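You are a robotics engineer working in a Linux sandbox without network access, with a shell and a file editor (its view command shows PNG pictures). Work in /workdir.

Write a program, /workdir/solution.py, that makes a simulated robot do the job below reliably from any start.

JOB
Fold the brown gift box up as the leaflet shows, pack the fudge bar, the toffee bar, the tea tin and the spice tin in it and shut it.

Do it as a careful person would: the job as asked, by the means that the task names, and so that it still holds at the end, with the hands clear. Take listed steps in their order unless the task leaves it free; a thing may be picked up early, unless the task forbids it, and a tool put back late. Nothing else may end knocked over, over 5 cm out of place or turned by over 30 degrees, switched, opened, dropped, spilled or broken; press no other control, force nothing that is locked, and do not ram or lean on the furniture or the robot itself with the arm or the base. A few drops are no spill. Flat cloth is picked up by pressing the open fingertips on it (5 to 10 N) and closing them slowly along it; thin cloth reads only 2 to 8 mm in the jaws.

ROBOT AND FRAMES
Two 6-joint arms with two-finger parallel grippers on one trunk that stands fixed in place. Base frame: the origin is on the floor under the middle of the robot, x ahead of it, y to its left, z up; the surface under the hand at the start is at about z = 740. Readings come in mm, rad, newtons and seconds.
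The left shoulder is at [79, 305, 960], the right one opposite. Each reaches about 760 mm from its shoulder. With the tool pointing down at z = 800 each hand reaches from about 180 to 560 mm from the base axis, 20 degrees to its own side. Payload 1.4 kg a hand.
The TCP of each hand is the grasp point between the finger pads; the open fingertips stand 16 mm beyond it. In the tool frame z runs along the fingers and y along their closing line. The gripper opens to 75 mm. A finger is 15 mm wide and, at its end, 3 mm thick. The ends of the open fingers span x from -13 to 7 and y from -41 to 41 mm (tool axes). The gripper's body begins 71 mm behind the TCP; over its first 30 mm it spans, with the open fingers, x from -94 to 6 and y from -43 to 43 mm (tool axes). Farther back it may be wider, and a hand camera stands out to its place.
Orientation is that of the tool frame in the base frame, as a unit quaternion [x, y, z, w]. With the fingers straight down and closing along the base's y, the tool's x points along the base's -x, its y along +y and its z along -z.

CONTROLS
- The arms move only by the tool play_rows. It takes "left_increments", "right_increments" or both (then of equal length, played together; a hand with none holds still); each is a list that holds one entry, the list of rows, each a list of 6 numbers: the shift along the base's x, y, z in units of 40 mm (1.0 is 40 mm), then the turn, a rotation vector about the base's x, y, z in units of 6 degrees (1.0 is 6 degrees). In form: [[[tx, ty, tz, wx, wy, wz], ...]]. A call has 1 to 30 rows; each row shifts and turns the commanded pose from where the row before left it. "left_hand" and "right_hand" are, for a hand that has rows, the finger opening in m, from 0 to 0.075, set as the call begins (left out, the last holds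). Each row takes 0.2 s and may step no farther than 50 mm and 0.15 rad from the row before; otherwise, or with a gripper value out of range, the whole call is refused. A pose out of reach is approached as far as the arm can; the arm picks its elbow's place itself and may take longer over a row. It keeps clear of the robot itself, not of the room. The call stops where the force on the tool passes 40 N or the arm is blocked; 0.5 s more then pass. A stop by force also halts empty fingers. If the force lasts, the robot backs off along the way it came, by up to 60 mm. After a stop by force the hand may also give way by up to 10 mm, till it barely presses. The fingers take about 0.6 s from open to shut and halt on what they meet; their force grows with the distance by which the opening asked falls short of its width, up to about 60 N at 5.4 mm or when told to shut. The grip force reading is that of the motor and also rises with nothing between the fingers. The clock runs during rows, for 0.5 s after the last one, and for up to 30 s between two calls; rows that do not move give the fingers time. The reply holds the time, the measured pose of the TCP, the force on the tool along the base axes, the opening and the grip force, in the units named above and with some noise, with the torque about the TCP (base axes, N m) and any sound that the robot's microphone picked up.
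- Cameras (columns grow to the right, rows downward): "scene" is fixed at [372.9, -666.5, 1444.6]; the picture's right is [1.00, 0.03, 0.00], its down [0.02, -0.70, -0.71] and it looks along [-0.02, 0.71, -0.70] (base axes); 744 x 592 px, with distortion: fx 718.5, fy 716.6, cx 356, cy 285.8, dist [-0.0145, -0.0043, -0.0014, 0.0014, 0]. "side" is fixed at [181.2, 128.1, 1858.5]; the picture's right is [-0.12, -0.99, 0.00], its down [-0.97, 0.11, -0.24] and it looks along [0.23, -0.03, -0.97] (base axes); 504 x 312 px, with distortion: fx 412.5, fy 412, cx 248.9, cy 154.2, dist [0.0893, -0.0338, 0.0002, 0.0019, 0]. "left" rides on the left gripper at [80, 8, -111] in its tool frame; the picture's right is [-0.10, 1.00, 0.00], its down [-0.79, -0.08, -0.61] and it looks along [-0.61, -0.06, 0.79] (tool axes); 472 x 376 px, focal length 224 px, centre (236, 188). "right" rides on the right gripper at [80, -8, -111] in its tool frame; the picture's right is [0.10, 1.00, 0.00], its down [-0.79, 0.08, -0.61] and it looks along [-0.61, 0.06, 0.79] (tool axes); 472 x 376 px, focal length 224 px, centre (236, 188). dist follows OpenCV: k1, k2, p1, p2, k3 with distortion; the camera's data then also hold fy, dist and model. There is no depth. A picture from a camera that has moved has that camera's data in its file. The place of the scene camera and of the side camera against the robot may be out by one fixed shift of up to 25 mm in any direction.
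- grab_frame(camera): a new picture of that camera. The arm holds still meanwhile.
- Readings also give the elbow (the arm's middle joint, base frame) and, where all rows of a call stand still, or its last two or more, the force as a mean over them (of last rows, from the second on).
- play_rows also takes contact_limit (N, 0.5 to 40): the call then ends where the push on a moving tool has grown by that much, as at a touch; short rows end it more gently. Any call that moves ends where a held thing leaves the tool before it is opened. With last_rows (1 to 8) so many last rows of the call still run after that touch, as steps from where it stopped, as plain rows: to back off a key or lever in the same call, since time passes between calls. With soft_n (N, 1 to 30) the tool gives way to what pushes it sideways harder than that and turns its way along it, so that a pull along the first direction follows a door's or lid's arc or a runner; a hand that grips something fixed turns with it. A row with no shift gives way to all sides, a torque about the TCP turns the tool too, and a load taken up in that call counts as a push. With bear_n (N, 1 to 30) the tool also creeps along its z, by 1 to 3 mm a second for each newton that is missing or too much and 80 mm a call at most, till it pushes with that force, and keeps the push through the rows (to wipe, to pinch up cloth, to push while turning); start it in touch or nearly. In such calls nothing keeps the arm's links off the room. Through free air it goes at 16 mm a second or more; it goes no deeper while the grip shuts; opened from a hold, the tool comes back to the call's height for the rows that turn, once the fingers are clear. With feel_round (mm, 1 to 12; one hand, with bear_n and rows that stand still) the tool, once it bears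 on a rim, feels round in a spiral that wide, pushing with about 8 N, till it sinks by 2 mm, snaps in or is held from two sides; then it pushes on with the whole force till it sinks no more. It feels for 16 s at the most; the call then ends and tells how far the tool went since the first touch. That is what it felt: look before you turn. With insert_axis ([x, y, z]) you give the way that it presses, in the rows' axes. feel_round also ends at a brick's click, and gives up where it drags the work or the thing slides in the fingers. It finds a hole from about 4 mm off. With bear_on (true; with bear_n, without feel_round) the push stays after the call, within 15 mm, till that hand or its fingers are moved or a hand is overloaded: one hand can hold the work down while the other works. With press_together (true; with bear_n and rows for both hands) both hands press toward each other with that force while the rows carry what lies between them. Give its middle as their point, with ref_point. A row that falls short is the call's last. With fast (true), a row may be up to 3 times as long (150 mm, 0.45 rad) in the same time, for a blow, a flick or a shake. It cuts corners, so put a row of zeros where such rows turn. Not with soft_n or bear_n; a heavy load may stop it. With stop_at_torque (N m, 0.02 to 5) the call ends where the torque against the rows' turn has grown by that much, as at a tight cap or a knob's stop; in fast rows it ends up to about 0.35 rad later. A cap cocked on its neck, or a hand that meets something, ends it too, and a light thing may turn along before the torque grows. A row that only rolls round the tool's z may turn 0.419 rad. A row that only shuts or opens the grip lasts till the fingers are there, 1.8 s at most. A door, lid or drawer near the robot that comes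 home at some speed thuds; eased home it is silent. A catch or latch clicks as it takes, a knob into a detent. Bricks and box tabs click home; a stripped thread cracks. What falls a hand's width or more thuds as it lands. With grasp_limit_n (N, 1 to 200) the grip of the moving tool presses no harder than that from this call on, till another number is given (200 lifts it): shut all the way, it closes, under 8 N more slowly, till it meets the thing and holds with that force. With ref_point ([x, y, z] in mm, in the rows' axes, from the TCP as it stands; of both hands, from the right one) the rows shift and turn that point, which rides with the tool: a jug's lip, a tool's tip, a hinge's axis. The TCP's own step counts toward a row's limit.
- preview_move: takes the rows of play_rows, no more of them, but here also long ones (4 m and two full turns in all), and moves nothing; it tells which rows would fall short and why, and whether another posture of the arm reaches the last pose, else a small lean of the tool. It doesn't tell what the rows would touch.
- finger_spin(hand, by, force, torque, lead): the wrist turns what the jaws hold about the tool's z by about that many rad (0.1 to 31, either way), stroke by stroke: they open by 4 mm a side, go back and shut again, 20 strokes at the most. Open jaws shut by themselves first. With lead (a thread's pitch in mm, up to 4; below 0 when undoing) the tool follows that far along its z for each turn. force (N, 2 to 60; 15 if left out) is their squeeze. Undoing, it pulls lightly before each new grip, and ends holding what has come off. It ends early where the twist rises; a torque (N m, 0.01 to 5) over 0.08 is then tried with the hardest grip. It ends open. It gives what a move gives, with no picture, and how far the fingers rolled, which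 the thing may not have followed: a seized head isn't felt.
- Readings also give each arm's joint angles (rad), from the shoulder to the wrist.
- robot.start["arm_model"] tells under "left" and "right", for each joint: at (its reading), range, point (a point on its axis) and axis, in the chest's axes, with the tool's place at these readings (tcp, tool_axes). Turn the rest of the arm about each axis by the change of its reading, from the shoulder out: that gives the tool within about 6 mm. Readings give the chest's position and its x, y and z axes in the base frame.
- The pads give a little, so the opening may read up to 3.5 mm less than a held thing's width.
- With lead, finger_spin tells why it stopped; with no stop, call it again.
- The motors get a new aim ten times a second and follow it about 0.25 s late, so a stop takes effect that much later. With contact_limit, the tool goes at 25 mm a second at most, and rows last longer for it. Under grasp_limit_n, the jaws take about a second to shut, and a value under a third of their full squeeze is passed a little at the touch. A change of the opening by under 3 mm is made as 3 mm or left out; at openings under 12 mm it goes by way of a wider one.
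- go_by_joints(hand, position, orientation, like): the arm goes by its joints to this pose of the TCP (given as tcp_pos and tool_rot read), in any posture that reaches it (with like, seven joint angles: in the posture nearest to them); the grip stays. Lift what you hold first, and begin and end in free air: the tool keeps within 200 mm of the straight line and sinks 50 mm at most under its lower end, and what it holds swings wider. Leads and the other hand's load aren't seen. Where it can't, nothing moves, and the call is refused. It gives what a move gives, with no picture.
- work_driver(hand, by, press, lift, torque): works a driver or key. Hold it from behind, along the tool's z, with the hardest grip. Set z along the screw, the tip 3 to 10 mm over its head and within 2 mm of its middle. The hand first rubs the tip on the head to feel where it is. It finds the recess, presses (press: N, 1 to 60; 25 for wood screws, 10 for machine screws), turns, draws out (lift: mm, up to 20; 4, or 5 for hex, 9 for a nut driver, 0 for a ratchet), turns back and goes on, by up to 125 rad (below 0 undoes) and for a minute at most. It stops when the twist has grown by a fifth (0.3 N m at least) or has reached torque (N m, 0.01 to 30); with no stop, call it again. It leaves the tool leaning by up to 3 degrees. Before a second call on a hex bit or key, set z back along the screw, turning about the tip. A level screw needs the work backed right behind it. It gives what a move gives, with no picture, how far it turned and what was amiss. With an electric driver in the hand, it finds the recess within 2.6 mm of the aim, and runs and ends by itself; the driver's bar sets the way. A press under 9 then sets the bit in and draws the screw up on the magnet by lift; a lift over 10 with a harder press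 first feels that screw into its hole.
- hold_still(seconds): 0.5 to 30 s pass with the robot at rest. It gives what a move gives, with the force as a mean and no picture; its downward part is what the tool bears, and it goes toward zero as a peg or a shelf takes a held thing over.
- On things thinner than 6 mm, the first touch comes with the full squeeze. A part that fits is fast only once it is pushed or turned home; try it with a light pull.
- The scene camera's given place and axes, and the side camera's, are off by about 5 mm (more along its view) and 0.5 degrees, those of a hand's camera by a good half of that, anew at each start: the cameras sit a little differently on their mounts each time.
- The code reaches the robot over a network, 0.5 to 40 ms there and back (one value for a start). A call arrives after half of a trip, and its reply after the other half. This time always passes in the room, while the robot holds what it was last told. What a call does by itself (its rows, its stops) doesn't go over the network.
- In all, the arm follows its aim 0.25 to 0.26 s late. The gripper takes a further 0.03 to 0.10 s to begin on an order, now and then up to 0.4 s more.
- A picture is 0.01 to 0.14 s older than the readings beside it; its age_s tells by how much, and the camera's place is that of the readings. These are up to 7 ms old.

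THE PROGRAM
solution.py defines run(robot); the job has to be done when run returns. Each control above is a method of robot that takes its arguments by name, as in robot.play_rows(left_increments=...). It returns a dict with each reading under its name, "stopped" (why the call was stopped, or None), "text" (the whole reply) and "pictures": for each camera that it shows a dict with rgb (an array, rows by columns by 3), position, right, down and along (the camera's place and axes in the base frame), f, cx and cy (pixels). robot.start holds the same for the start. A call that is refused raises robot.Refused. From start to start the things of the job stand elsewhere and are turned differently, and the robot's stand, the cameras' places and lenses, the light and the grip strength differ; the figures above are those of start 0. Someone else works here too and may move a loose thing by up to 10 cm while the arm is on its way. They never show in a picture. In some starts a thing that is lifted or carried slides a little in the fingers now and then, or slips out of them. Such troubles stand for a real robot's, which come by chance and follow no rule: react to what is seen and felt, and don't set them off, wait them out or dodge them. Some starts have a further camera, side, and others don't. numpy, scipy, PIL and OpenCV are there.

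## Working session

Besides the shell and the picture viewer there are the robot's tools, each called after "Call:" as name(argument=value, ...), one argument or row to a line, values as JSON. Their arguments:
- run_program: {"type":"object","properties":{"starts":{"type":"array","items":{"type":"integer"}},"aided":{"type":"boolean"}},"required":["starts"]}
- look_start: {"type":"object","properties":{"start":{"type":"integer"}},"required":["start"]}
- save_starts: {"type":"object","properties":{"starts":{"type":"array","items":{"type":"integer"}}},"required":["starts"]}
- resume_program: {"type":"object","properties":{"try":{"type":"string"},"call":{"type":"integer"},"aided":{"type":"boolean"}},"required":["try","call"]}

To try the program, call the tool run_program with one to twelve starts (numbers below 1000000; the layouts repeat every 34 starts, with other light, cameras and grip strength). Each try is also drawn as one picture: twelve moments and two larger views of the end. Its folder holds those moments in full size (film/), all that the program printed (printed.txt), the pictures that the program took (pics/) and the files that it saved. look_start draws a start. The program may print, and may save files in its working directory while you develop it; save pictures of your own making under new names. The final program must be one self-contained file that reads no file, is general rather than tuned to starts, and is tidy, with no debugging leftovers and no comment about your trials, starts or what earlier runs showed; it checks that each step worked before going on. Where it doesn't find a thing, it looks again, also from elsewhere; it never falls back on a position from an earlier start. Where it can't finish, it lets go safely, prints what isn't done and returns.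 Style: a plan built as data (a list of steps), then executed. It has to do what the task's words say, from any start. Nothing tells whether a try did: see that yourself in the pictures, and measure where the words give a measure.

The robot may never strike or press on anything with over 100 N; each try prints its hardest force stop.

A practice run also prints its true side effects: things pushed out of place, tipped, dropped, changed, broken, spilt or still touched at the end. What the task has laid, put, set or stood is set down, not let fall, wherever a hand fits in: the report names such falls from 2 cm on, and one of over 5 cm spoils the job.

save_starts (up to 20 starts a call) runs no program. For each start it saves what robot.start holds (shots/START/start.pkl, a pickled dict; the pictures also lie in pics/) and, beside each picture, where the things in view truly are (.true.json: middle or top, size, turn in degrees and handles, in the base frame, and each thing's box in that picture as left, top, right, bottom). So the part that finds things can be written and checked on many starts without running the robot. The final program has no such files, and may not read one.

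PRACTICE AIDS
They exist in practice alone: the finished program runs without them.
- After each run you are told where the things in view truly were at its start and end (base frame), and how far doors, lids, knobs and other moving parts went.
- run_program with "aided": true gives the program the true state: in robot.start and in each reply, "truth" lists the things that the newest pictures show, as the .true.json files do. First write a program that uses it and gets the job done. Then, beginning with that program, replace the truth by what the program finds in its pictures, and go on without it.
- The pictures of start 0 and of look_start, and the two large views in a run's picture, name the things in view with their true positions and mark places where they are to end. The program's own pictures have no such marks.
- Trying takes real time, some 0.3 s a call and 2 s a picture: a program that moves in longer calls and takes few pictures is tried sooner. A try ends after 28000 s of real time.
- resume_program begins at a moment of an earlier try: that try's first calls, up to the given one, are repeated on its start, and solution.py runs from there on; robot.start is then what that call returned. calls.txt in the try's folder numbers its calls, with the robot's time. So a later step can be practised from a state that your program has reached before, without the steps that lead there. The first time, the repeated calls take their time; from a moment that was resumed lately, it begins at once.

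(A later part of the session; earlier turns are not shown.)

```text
truly, at the end (base frame, mm): brown gift box middle [383.0, -30.0, 741.0], turned -1.0 degrees; fudge bar middle [415.0, 2.0, 754.0], turned -91.0 degrees; brown gift box inside top [383.0, -29.0, 743.0], turned -1.0 degrees; toffee bar middle [345.0, -60.0, 754.0], turned 89.0 degrees; tea tin middle [345.0, 9.0, 754.0], turned 58.0 degrees; spice tin middle [415.0, -64.0, 754.0], turned 140.0 degrees; brown gift box wall top middle [382.0, -106.0, 793.0], turned to 89.0 degrees (shut 90.0, open 0.0); brown gift box left front ear middle [327.0, -106.0, 767.0], turned to 89.6 degrees (shut 90.0, open 0.0); brown gift box front wall middle [382.0, -110.0, 767.0], turned to 89.4 degrees (shut 90.0, open 0.0); brown gift box lid flap middle [382.0, -98.0, 774.0], turned to 87.9 degrees (shut 90.0, open 0.0); brown gift box inner wall middle [382.0, -102.0, 767.0], turned to 90.2 degrees (shut 90.0, open 0.0); brown gift box left back ear middle [328.0, 46.0, 767.0], turned to 89.5 degrees (shut 90.0, open 0.0); brown gift box back wall middle [383.0, 50.0, 767.0], turned to 87.5 degrees (shut 90.0, open 0.0); brown gift box lid middle [383.0, -23.0, 794.0], turned to 91.7 degrees (shut 90.0, open 0.0); brown gift box left lid wing middle [304.0, -26.0, 774.0], turned to 92.5 degrees (shut 90.0, open 0.0); brown gift box left side middle [299.0, -29.0, 767.0], turned to 90.3 degrees (shut 90.0, open 0.0)
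truly, parts that move: brown gift box left side turns from 90 (shut) to 0 (open) degrees: -0 at the start, -0 to 160.8 on the way, 90.3 at the end; brown gift box left back ear turns from 90 (shut) to 0 (open) degrees: 0 at the start, -77.4 to 172 on the way, 89.5 at the end; brown gift box left front ear turns from 90 (shut) to 0 (open) degrees: -0 at the start, -77.4 to 167.9 on the way, 89.6 at the end; brown gift box back wall turns from 90 (shut) to 0 (open) degrees: -0 at the start, -1.7 to 90.5 on the way, 87.5 at the end; brown gift box left lid wing turns from 90 (shut) to 0 (open) degrees: 0 at the start, 0 to 172 on the way, 92.5 at the end; brown gift box front wall turns from 90 (shut) to 0 (open) degrees: -0 at the start, -0 to 90.5 on the way, 89.4 at the end; brown gift box wall top turns from 90 (shut) to 0 (open) degrees: -0 at the start, -0 to 97.9 on the way, 89 at the end; brown gift box lid turns from 90 (shut) to 0 (open) degrees: 0 at the start, -3.2 to 92.5 on the way, 91.7 at the end
fold the near wing: the left hand was held up
The box is folded, packed and shut.

start 278: the program ran to its end; ended at 878 s after 572 calls; force stops 0; side effects: none; picture: runs/085_start278/film.png
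truly, at the start (base frame, mm): brown gift box middle [408.0, -57.0, 741.0], turned -20.0 degrees; fudge bar middle [543.0, 381.0, 751.0], turned -100.0 degrees; brown gift box inside top [408.0, -55.0, 743.0], turned -20.0 degrees; toffee bar middle [337.0, -446.0, 751.0], turned -46.0 degrees; tea tin middle [266.0, 134.0, 751.0], turned -132.0 degrees; spice tin middle [412.0, -334.0, 751.0], turned -167.0 degrees; brown gift box left back ear middle [340.0, 78.0, 741.0], turned to 0.0 degrees (shut 90.0, open 0.0); brown gift box left side middle [305.0, -20.0, 741.0], turned to -0.0 degrees (shut 90.0, open 0.0); brown gift box inner wall middle [353.0, -210.0, 741.0], turned to -0.0 degrees (shut 90.0, open 0.0); brown gift box wall top middle [363.0, -183.0, 741.0], turned to -0.0 degrees (shut 90.0, open 0.0); brown gift box front wall middle [373.0, -156.0, 741.0], turned to -0.0 degrees (shut 90.0, open 0.0); brown gift box left lid wing middle [384.0, 172.0, 741.0], turned to 0.0 degrees (shut 90.0, open 0.0); brown gift box left front ear middle [269.0, -119.0, 741.0], turned to -0.0 degrees (shut 90.0, open 0.0); brown gift box back wall middle [443.0, 42.0, 741.0], turned to -0.0 degrees (shut 90.0, open 0.0); brown gift box right front ear middle [476.0, -193.0, 741.0], turned to -0.0 degrees (shut 90.0, open 0.0); brown gift box lid middle [476.0, 135.0, 741.0], turned to 0.0 degrees (shut 90.0, open 0.0)
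truly, at the end (base frame, mm): brown gift box middle [383.0, -33.0, 741.0], turned 0.0 degrees; fudge bar middle [416.0, 3.0, 754.0], turned 90.0 degrees; brown gift box inside top [383.0, -31.0, 743.0], turned 0.0 degrees; toffee bar middle [346.0, -59.0, 754.0], turned 90.0 degrees; tea tin middle [346.0, 6.0, 754.0], turned -162.0 degrees; brown gift box wall top middle [383.0, -109.0, 793.0], turned to 89.4 degrees (shut 90.0, open 0.0); brown gift box left front ear middle [328.0, -109.0, 767.0], turned to 89.6 degrees (shut 90.0, open 0.0); brown gift box front wall middle [383.0, -112.0, 767.0], turned to 89.4 degrees (shut 90.0, open 0.0); brown gift box lid flap middle [383.0, -101.0, 773.0], turned to 87.8 degrees (shut 90.0, open 0.0); brown gift box inner wall middle [383.0, -105.0, 767.0], turned to 89.8 degrees (shut 90.0, open 0.0); brown gift box left back ear middle [328.0, 43.0, 767.0], turned to 89.4 degrees (shut 90.0, open 0.0); brown gift box back wall middle [383.0, 47.0, 767.0], turned to 87.5 degrees (shut 90.0, open 0.0); brown gift box lid middle [383.0, -26.0, 793.0], turned to 91.7 degrees (shut 90.0, open 0.0); brown gift box left side middle [299.0, -33.0, 767.0], turned to 89.8 degrees (shut 90.0, open 0.0); brown gift box right back ear middle [439.0, 43.0, 767.0], turned to 89.5 degrees (shut 90.0, open 0.0); brown gift box right lid wing middle [462.0, -29.0, 774.0], turned to 92.9 degrees (shut 90.0, open 0.0)
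truly, parts that move: brown gift box left back ear turns from 90 (shut) to 0 (open) degrees: 0 at the start, -77.4 to 171.9 on the way, 89.4 at the end; brown gift box left side turns from 90 (shut) to 0 (open) degrees: -0 at the start, -0 to 160.8 on the way, 89.8 at the end; brown gift box inner wall turns from 90 (shut) to 0 (open) degrees: -0 at the start, -0 to 113.7 on the way, 89.8 at the end; brown gift box wall top turns from 90 (shut) to 0 (open) degrees: -0 at the start, -0 to 98.1 on the way, 89.4 at the end; brown gift box front wall turns from 90 (shut) to 0 (open) degrees: -0 at the start, -0 to 90.5 on the way, 89.4 at the end; brown gift box left lid wing turns from 90 (shut) to 0 (open) degrees: 0 at the start, 0 to 172 on the way, 92.6 at the end; brown gift box left front ear turns from 90 (shut) to 0 (open) degrees: -0 at the start, -77.4 to 169.4 on the way, 89.6 at the end; brown gift box back wall turns from 90 (shut) to 0 (open) degrees: -0 at the start, -1.7 to 90.5 on the way, 87.5 at the end
The box is folded, packed and shut.

start 279: the program ran to its end; ended at 1033 s after 681 calls; force stops 0; side effects: none; picture: runs/085_start279/film.png
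truly, at the start (base frame, mm): brown gift box middle [481.0, -55.0, 741.0], turned 30.0 degrees; fudge bar middle [610.0, 298.0, 751.0], turned -130.0 degrees; brown gift box inside top [480.0, -53.0, 743.0], turned 30.0 degrees; toffee bar middle [407.0, -373.0, 751.0], turned -20.0 degrees; tea tin middle [431.0, 411.0, 751.0], turned 29.0 degrees; spice tin middle [439.0, -282.0, 751.0], turned -67.0 degrees; brown gift box left lid wing middle [292.0, 76.0, 741.0], turned to 0.0 degrees (shut 90.0, open 0.0); brown gift box lid middle [379.0, 122.0, 741.0], turned to 0.0 degrees (shut 90.0, open 0.0); brown gift box lid flap middle [332.0, 205.0, 741.0], turned to 0.0 degrees (shut 90.0, open 0.0); brown gift box left back ear middle [334.0, -19.0, 741.0], turned to 0.0 degrees (shut 90.0, open 0.0); brown gift box back wall middle [429.0, 36.0, 741.0], turned to -0.0 degrees (shut 90.0, open 0.0); brown gift box right lid wing middle [464.0, 174.0, 741.0], turned to 0.0 degrees (shut 90.0, open 0.0); brown gift box left side middle [385.0, -109.0, 741.0], turned to -0.0 degrees (shut 90.0, open 0.0); brown gift box right back ear middle [524.0, 90.0, 741.0], turned to 0.0 degrees (shut 90.0, open 0.0); brown gift box left front ear middle [438.0, -200.0, 741.0], turned to -0.0 degrees (shut 90.0, open 0.0); brown gift box right side middle [576.0, -1.0, 741.0], turned to -0.0 degrees (shut 90.0, open 0.0)
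truly, at the end (base frame, mm): brown gift box middle [385.0, -32.0, 741.0], turned -1.0 degrees; fudge bar middle [419.0, 0.0, 754.0], turned 89.0 degrees; brown gift box inside top [385.0, -30.0, 743.0], turned -1.0 degrees; toffee bar middle [350.0, -61.0, 754.0], turned 89.0 degrees; tea tin middle [350.0, 8.0, 754.0], turned -80.0 degrees; spice tin middle [421.0, -67.0, 754.0], turned 34.0 degrees; brown gift box wall top middle [384.0, -108.0, 793.0], turned to 89.5 degrees (shut 90.0, open 0.0); brown gift box left front ear middle [329.0, -107.0, 766.0], turned to 89.6 degrees (shut 90.0, open 0.0); brown gift box front wall middle [384.0, -112.0, 767.0], turned to 89.4 degrees (shut 90.0, open 0.0); brown gift box lid flap middle [384.0, -100.0, 773.0], turned to 87.8 degrees (shut 90.0, open 0.0); brown gift box inner wall middle [384.0, -104.0, 767.0], turned to 89.7 degrees (shut 90.0, open 0.0); brown gift box right front ear middle [438.0, -109.0, 767.0], turned to 89.6 degrees (shut 90.0, open 0.0); brown gift box left back ear middle [331.0, 44.0, 766.0], turned to 89.5 degrees (shut 90.0, open 0.0); brown gift box back wall middle [386.0, 48.0, 767.0], turned to 87.5 degrees (shut 90.0, open 0.0); brown gift box lid middle [385.0, -25.0, 793.0], turned to 91.8 degrees (shut 90.0, open 0.0); brown gift box left lid wing middle [306.0, -27.0, 774.0], turned to 92.8 degrees (shut 90.0, open 0.0)
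truly, parts that move: brown gift box left lid wing turns from 90 (shut) to 0 (open) degrees: 0 at the start, 0 to 172 on the way, 92.8 at the end; brown gift box lid turns from 90 (shut) to 0 (open) degrees: 0 at the start, -2.7 to 92.1 on the way, 91.8 at the end; brown gift box lid flap turns from 90 (shut) to 0 (open) degrees: 0 at the start, 0 to 134.7 on the way, 87.8 at the end; brown gift box left back ear turns from 90 (shut) to 0 (open) degrees: 0 at the start, -77.7 to 171.8 on the way, 89.5 at the end; brown gift box back wall turns from 90 (shut) to 0 (open) degrees: -0 at the start, -1.8 to 90.5 on the way, 87.5 at the end; brown gift box right lid wing turns from 90 (shut) to 0 (open) degrees: 0 at the start, 0 to 172 on the way, 92.8 at the end; brown gift box left side turns from 90 (shut) to 0 (open) degrees: -0 at the start, -0 to 160.9 on the way, 91 at the end; brown gift box right back ear turns from 90 (shut) to 0 (open) degrees: 0 at the start, -75.9 to 171.8 on the way, 89.5 at the end
pack the toffee bar: the right hand was held up
pack the spice tin: the right hand was held up
The box is folded, packed and shut.

start 280: the program ran to its end; ended at 1019 s after 661 calls; force stops 0; side effects: none; picture: runs/085_start280/film.png
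truly, at the start (base frame, mm): brown gift box middle [443.0, 122.0, 741.0], turned 18.0 degrees; fudge bar middle [390.0, 560.0, 751.0], turned 86.0 degrees; brown gift box inside top [442.0, 123.0, 743.0], turned 18.0 degrees; toffee bar middle [482.0, -229.0, 751.0], turned 98.0 degrees; tea tin middle [482.0, 494.0, 751.0], turned 131.0 degrees; spice tin middle [469.0, -140.0, 751.0], turned 117.0 degrees; brown gift box lid middle [380.0, 316.0, 741.0], turned to 0.0 degrees (shut 90.0, open 0.0); brown gift box left lid wing middle [285.0, 289.0, 741.0], turned to 0.0 degrees (shut 90.0, open 0.0); brown gift box lid flap middle [351.0, 406.0, 741.0], turned to 0.0 degrees (shut 90.0, open 0.0); brown gift box back wall middle [411.0, 221.0, 741.0], turned to -0.0 degrees (shut 90.0, open 0.0); brown gift box left back ear middle [307.0, 187.0, 741.0], turned to 0.0 degrees (shut 90.0, open 0.0); brown gift box left front ear middle [371.0, -12.0, 741.0], turned to -0.0 degrees (shut 90.0, open 0.0); brown gift box right lid wing middle [473.0, 350.0, 741.0], turned to 0.0 degrees (shut 90.0, open 0.0); brown gift box left side middle [338.0, 88.0, 741.0], turned to -0.0 degrees (shut 90.0, open 0.0); brown gift box right back ear middle [515.0, 255.0, 741.0], turned to 0.0 degrees (shut 90.0, open 0.0); brown gift box front wall middle [475.0, 22.0, 741.0], turned to -0.0 degrees (shut 90.0, open 0.0)
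truly, at the end (base frame, mm): brown gift box middle [380.0, -34.0, 741.0], turned 0.0 degrees; fudge bar middle [414.0, 0.0, 754.0], turned -90.0 degrees; brown gift box inside top [380.0, -32.0, 743.0], turned 0.0 degrees; toffee bar middle [343.0, -63.0, 754.0], turned 90.0 degrees; tea tin middle [343.0, 6.0, 754.0], turned 17.0 degrees; brown gift box wall top middle [380.0, -110.0, 793.0], turned to 88.9 degrees (shut 90.0, open 0.0); brown gift box left front ear middle [325.0, -110.0, 767.0], turned to 89.6 degrees (shut 90.0, open 0.0); brown gift box front wall middle [380.0, -113.0, 767.0], turned to 89.4 degrees (shut 90.0, open 0.0); brown gift box lid flap middle [380.0, -102.0, 774.0], turned to 87.9 degrees (shut 90.0, open 0.0); brown gift box inner wall middle [380.0, -106.0, 767.0], turned to 90.3 degrees (shut 90.0, open 0.0); brown gift box right front ear middle [435.0, -110.0, 767.0], turned to 89.6 degrees (shut 90.0, open 0.0); brown gift box left back ear middle [325.0, 42.0, 767.0], turned to 89.5 degrees (shut 90.0, open 0.0); brown gift box back wall middle [380.0, 46.0, 767.0], turned to 87.5 degrees (shut 90.0, open 0.0); brown gift box lid middle [380.0, -27.0, 794.0], turned to 91.7 degrees (shut 90.0, open 0.0); brown gift box left lid wing middle [302.0, -30.0, 774.0], turned to 94.3 degrees (shut 90.0, open 0.0); brown gift box left side middle [296.0, -34.0, 767.0], turned to 90.4 degrees (shut 90.0, open 0.0)
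truly, parts that move: brown gift box lid turns from 90 (shut) to 0 (open) degrees: 0 at the start, -3.2 to 92.1 on the way, 91.7 at the end; brown gift box left lid wing turns from 90 (shut) to 0 (open) degrees: 0 at the start, 0 to 172 on the way, 94.3 at the end; brown gift box lid flap turns from 90 (shut) to 0 (open) degrees: 0 at the start, 0 to 134.7 on the way, 87.9 at the end; brown gift box back wall turns from 90 (shut) to 0 (open) degrees: -0 at the start, -1.8 to 90.5 on the way, 87.5 at the end; brown gift box left back ear turns from 90 (shut) to 0 (open) degrees: 0 at the start, -77.1 to 171.8 on the way, 89.5 at the end; brown gift box left front ear turns from 90 (shut) to 0 (open) degrees: -0 at the start, -77.1 to 170.1 on the way, 89.6 at the end; brown gift box right lid wing turns from 90 (shut) to 0 (open) degrees: 0 at the start, 0 to 172 on the way, 94.1 at the end; brown gift box left side turns from 90 (shut) to 0 (open) degrees: -0 at the start, -0 to 160.8 on the way, 90.4 at the end
pack the spice tin: the right hand was held up
The box is folded, packed and shut.

start 281: the program ran to its end; ended at 1333 s after 858 calls; force stops 1, the hardest at 40 N; side effects: none; picture: runs/085_start281/film.png
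truly, at the start (base frame, mm): brown gift box middle [439.0, 117.0, 741.0], turned 164.0 degrees; fudge bar middle [443.0, 497.0, 751.0], turned 90.0 degrees; brown gift box inside top [438.0, 115.0, 743.0], turned 164.0 degrees; toffee bar middle [547.0, -190.0, 751.0], turned -177.0 degrees; tea tin middle [572.0, 417.0, 751.0], turned 175.0 degrees; spice tin middle [453.0, -269.0, 751.0], turned 86.0 degrees; brown gift box right side middle [333.0, 148.0, 741.0], turned to -0.0 degrees (shut 90.0, open 0.0); brown gift box right front ear middle [363.0, 249.0, 741.0], turned to -0.0 degrees (shut 90.0, open 0.0); brown gift box right back ear middle [304.0, 48.0, 741.0], turned to 0.0 degrees (shut 90.0, open 0.0); brown gift box front wall middle [468.0, 218.0, 741.0], turned to -0.0 degrees (shut 90.0, open 0.0); brown gift box back wall middle [409.0, 16.0, 741.0], turned to -0.0 degrees (shut 90.0, open 0.0); brown gift box wall top middle [476.0, 245.0, 741.0], turned to -0.0 degrees (shut 90.0, open 0.0); brown gift box lid flap middle [355.0, -170.0, 741.0], turned to 0.0 degrees (shut 90.0, open 0.0); brown gift box right lid wing middle [285.0, -54.0, 741.0], turned to 0.0 degrees (shut 90.0, open 0.0); brown gift box inner wall middle [484.0, 273.0, 741.0], turned to -0.0 degrees (shut 90.0, open 0.0); brown gift box lid middle [381.0, -79.0, 741.0], turned to -0.0 degrees (shut 90.0, open 0.0)
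truly, at the end (base frame, mm): brown gift box middle [394.0, 149.0, 741.0], turned 172.0 degrees; fudge bar middle [358.0, 170.0, 754.0], turned -99.0 degrees; brown gift box inside top [394.0, 148.0, 743.0], turned 172.0 degrees; toffee bar middle [424.0, 105.0, 754.0], turned -99.0 degrees; tea tin middle [431.0, 165.0, 754.0], turned 68.0 degrees; spice tin middle [351.0, 107.0, 754.0], turned 164.0 degrees; brown gift box wall top middle [406.0, 224.0, 792.0], turned to 93.9 degrees (shut 90.0, open 0.0); brown gift box front wall middle [406.0, 228.0, 767.0], turned to 89.5 degrees (shut 90.0, open 0.0); brown gift box inner wall middle [405.0, 221.0, 767.0], turned to 85.3 degrees (shut 90.0, open 0.0); brown gift box right side middle [312.0, 162.0, 767.0], turned to 90.7 degrees (shut 90.0, open 0.0); brown gift box left front ear middle [460.0, 216.0, 767.0], turned to 89.6 degrees (shut 90.0, open 0.0); brown gift box right lid wing middle [301.0, 59.0, 853.0], turned to 91.9 degrees (shut 90.0, open 0.0); brown gift box left side middle [478.0, 137.0, 767.0], turned to 89.8 degrees (shut 90.0, open 0.0); brown gift box right back ear middle [329.0, 81.0, 767.0], turned to 87.2 degrees (shut 90.0, open 0.0); brown gift box lid flap middle [375.0, 21.0, 944.0], turned to -3.0 degrees (shut 90.0, open 0.0); brown gift box lid middle [376.0, 28.0, 849.0], turned to 45.4 degrees (shut 90.0, open 0.0)
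truly, parts that move: brown gift box right side turns from 90 (shut) to 0 (open) degrees: -0 at the start, -0 to 161 on the way, 90.7 at the end; brown gift box right front ear turns from 90 (shut) to 0 (open) degrees: -0 at the start, -78.1 to 169.8 on the way, 89.6 at the end; brown gift box right back ear turns from 90 (shut) to 0 (open) degrees: 0 at the start, -78 to 167.8 on the way, 87.2 at the end; brown gift box front wall turns from 90 (shut) to 0 (open) degrees: -0 at the start, -0 to 90.5 on the way, 89.5 at the end; brown gift box back wall turns from 90 (shut) to 0 (open) degrees: -0 at the start, -1.6 to 90.5 on the way, 41 at the end; brown gift box wall top turns from 90 (shut) to 0 (open) degrees: -0 at the start, -0 to 97.5 on the way, 93.9 at the end; brown gift box lid flap turns from 90 (shut) to 0 (open) degrees: 0 at the start, -49.5 to 109.7 on the way, -3 at the end; brown gift box right lid wing turns from 90 (shut) to 0 (open) degrees: 0 at the start, 0 to 172 on the way, 91.9 at the end
fold the near side up: the left hand was held up
shut the lid: the lid does not stay shut
shut the lid: the lid has slipped off the finger
shut the lid: the lid has slipped off the finger
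shut the lid: the lid has slipped off the finger
shut the lid: the lid does not stay shut
shut the lid: the lid does not stay shut
Not done: shut the lid

start 282: the program ran to its end; ended at 887 s after 579 calls; force stops 1, the hardest at 40 N; side effects: none; picture: runs/085_start282/film.png
truly, at the start (base frame, mm): brown gift box middle [396.0, 134.0, 741.0], turned 5.0 degrees; fudge bar middle [525.0, 447.0, 751.0], turned -61.0 degrees; brown gift box inside top [396.0, 136.0, 743.0], turned 5.0 degrees; toffee bar middle [386.0, -196.0, 751.0], turned -25.0 degrees; tea tin middle [316.0, 513.0, 751.0], turned -8.0 degrees; spice tin middle [368.0, -387.0, 751.0], turned 88.0 degrees; brown gift box left back ear middle [277.0, 228.0, 741.0], turned to 0.0 degrees (shut 90.0, open 0.0); brown gift box left lid wing middle [278.0, 332.0, 741.0], turned to 0.0 degrees (shut 90.0, open 0.0); brown gift box back wall middle [386.0, 239.0, 741.0], turned to -0.0 degrees (shut 90.0, open 0.0); brown gift box lid middle [377.0, 338.0, 741.0], turned to 0.0 degrees (shut 90.0, open 0.0); brown gift box left side middle [287.0, 124.0, 741.0], turned to -0.0 degrees (shut 90.0, open 0.0); brown gift box left front ear middle [296.0, 20.0, 741.0], turned to -0.0 degrees (shut 90.0, open 0.0); brown gift box lid flap middle [368.0, 432.0, 741.0], turned to 0.0 degrees (shut 90.0, open 0.0); brown gift box inner wall middle [411.0, -27.0, 741.0], turned to -0.0 degrees (shut 90.0, open 0.0); brown gift box wall top middle [408.0, 1.0, 741.0], turned to -0.0 degrees (shut 90.0, open 0.0); brown gift box right back ear middle [495.0, 248.0, 741.0], turned to 0.0 degrees (shut 90.0, open 0.0)
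truly, at the end (base frame, mm): brown gift box middle [384.0, -27.0, 741.0], turned 0.0 degrees; fudge bar middle [422.0, 10.0, 754.0], turned -90.0 degrees; brown gift box inside top [384.0, -26.0, 743.0], turned 0.0 degrees; toffee bar middle [347.0, -58.0, 754.0], turned 90.0 degrees; tea tin middle [351.0, 12.0, 754.0], turned -140.0 degrees; spice tin middle [418.0, -61.0, 754.0], turned -161.0 degrees; brown gift box wall top middle [384.0, -103.0, 793.0], turned to 89.3 degrees (shut 90.0, open 0.0); brown gift box left front ear middle [330.0, -103.0, 767.0], turned to 89.6 degrees (shut 90.0, open 0.0); brown gift box front wall middle [384.0, -107.0, 767.0], turned to 89.4 degrees (shut 90.0, open 0.0); brown gift box inner wall middle [384.0, -99.0, 767.0], turned to 89.9 degrees (shut 90.0, open 0.0); brown gift box lid flap middle [384.0, -95.0, 773.0], turned to 87.7 degrees (shut 90.0, open 0.0); brown gift box right front ear middle [439.0, -103.0, 767.0], turned to 89.6 degrees (shut 90.0, open 0.0); brown gift box left back ear middle [329.0, 49.0, 767.0], turned to 89.5 degrees (shut 90.0, open 0.0); brown gift box back wall middle [385.0, 53.0, 767.0], turned to 87.5 degrees (shut 90.0, open 0.0); brown gift box lid middle [384.0, -20.0, 793.0], turned to 91.9 degrees (shut 90.0, open 0.0); brown gift box right back ear middle [440.0, 49.0, 767.0], turned to 89.4 degrees (shut 90.0, open 0.0)
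truly, parts that move: brown gift box left back ear turns from 90 (shut) to 0 (open) degrees: 0 at the start, -73.8 to 171.5 on the way, 89.5 at the end; brown gift box left lid wing turns from 90 (shut) to 0 (open) degrees: 0 at the start, 0 to 170 on the way, 98 at the end; brown gift box back wall turns from 90 (shut) to 0 (open) degrees: -0 at the start, -1.7 to 90.5 on the way, 87.5 at the end; brown gift box lid turns from 90 (shut) to 0 (open) degrees: 0 at the start, -2.5 to 92.1 on the way, 91.9 at the end; brown gift box left side turns from 90 (shut) to 0 (open) degrees: -0 at the start, -0 to 159.9 on the way, 90.4 at the end; brown gift box left front ear turns from 90 (shut) to 0 (open) degrees: -0 at the start, -73.9 to 169.5 on the way, 89.6 at the end; brown gift box lid flap turns from 90 (shut) to 0 (open) degrees: 0 at the start, 0 to 131.9 on the way, 87.7 at the end; brown gift box inner wall turns from 90 (shut) to 0 (open) degrees: -0 at the start, -0 to 108.8 on the way, 89.9 at the end
square the wings: the left hand was held up
The box is folded, packed and shut.

start 294: the program ran to its end; ended at 974 s after 646 calls; force stops 1, the hardest at 40 N; side effects: none; picture: runs/085_start294/film.png
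truly, at the start (base frame, mm): brown gift box middle [440.0, 135.0, 741.0], turned -6.0 degrees; fudge bar middle [446.0, 559.0, 751.0], turned 51.0 degrees; brown gift box inside top [440.0, 136.0, 743.0], turned -6.0 degrees; toffee bar middle [464.0, -282.0, 751.0], turned 106.0 degrees; tea tin middle [564.0, 519.0, 751.0], turned 170.0 degrees; spice tin middle [589.0, -371.0, 751.0], turned 139.0 degrees; brown gift box left lid wing middle [363.0, 352.0, 741.0], turned to 0.0 degrees (shut 90.0, open 0.0); brown gift box lid flap middle [472.0, 432.0, 741.0], turned to 0.0 degrees (shut 90.0, open 0.0); brown gift box lid middle [462.0, 338.0, 741.0], turned to 0.0 degrees (shut 90.0, open 0.0); brown gift box left back ear middle [342.0, 250.0, 741.0], turned to 0.0 degrees (shut 90.0, open 0.0); brown gift box right lid wing middle [560.0, 330.0, 741.0], turned to 0.0 degrees (shut 90.0, open 0.0); brown gift box back wall middle [451.0, 239.0, 741.0], turned to -0.0 degrees (shut 90.0, open 0.0)
truly, at the end (base frame, mm): brown gift box middle [383.0, -35.0, 741.0], turned 0.0 degrees; fudge bar middle [416.0, 0.0, 754.0], turned -90.0 degrees; brown gift box inside top [383.0, -33.0, 743.0], turned 0.0 degrees; toffee bar middle [346.0, -63.0, 754.0], turned -90.0 degrees; tea tin middle [347.0, 5.0, 754.0], turned 50.0 degrees; spice tin middle [417.0, -68.0, 754.0], turned -125.0 degrees; brown gift box wall top middle [382.0, -111.0, 793.0], turned to 89.3 degrees (shut 90.0, open 0.0); brown gift box left front ear middle [328.0, -111.0, 767.0], turned to 89.6 degrees (shut 90.0, open 0.0); brown gift box front wall middle [382.0, -114.0, 767.0], turned to 89.4 degrees (shut 90.0, open 0.0); brown gift box lid flap middle [382.0, -103.0, 774.0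], turned to 87.9 degrees (shut 90.0, open 0.0); brown gift box inner wall middle [382.0, -107.0, 767.0], turned to 89.9 degrees (shut 90.0, open 0.0); brown gift box right front ear middle [437.0, -111.0, 767.0], turned to 89.6 degrees (shut 90.0, open 0.0); brown gift box left back ear middle [328.0, 41.0, 767.0], turned to 89.5 degrees (shut 90.0, open 0.0); brown gift box back wall middle [383.0, 45.0, 767.0], turned to 87.5 degrees (shut 90.0, open 0.0); brown gift box lid middle [383.0, -28.0, 794.0], turned to 91.7 degrees (shut 90.0, open 0.0); brown gift box left lid wing middle [305.0, -31.0, 774.0], turned to 93.9 degrees (shut 90.0, open 0.0)
truly, parts that move: brown gift box left lid wing turns from 90 (shut) to 0 (open) degrees: 0 at the start, 0 to 172 on the way, 93.9 at the end; brown gift box lid flap turns from 90 (shut) to 0 (open) degrees: 0 at the start, 0 to 134.6 on the way, 87.9 at the end; brown gift box lid turns from 90 (shut) to 0 (open) degrees: 0 at the start, -3.3 to 92.1 on the way, 91.7 at the end; brown gift box left back ear turns from 90 (shut) to 0 (open) degrees: 0 at the start, -77.2 to 171.2 on the way, 89.5 at the end; brown gift box right lid wing turns from 90 (shut) to 0 (open) degrees: 0 at the start, 0 to 172 on the way, 95.6 at the end; brown gift box back wall turns from 90 (shut) to 0 (open) degrees: -0 at the start, -1.8 to 90.5 on the way, 87.5 at the end; brown gift box left side turns from 90 (shut) to 0 (open) degrees: -0 at the start, -0 to 160.8 on the way, 90.4 at the end; brown gift box right back ear turns from 90 (shut) to 0 (open) degrees: 0 at the start, -71.7 to 171.9 on the way, 89.5 at the end
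fold the flap: the left hand was held up
The box is folded, packed and shut.
```

```bash
cd /workdir && ls && wc -l src/*.py core.py
```

```text
__pycache__
core.py
pics
runs
shots
solution.py
solution_073.py
solution_076.py
solution_080.py
solution_084.py
solution_085.py
src
src_080
start0
tmp
tools
   337 src/a_base.py
   259 src/b_see.py
   208 src/c_look.py
   547 src/d_fold.py
   196 src/e_pack.py
    86 src/f_job.py
  1633 core.py
  3266 total
```

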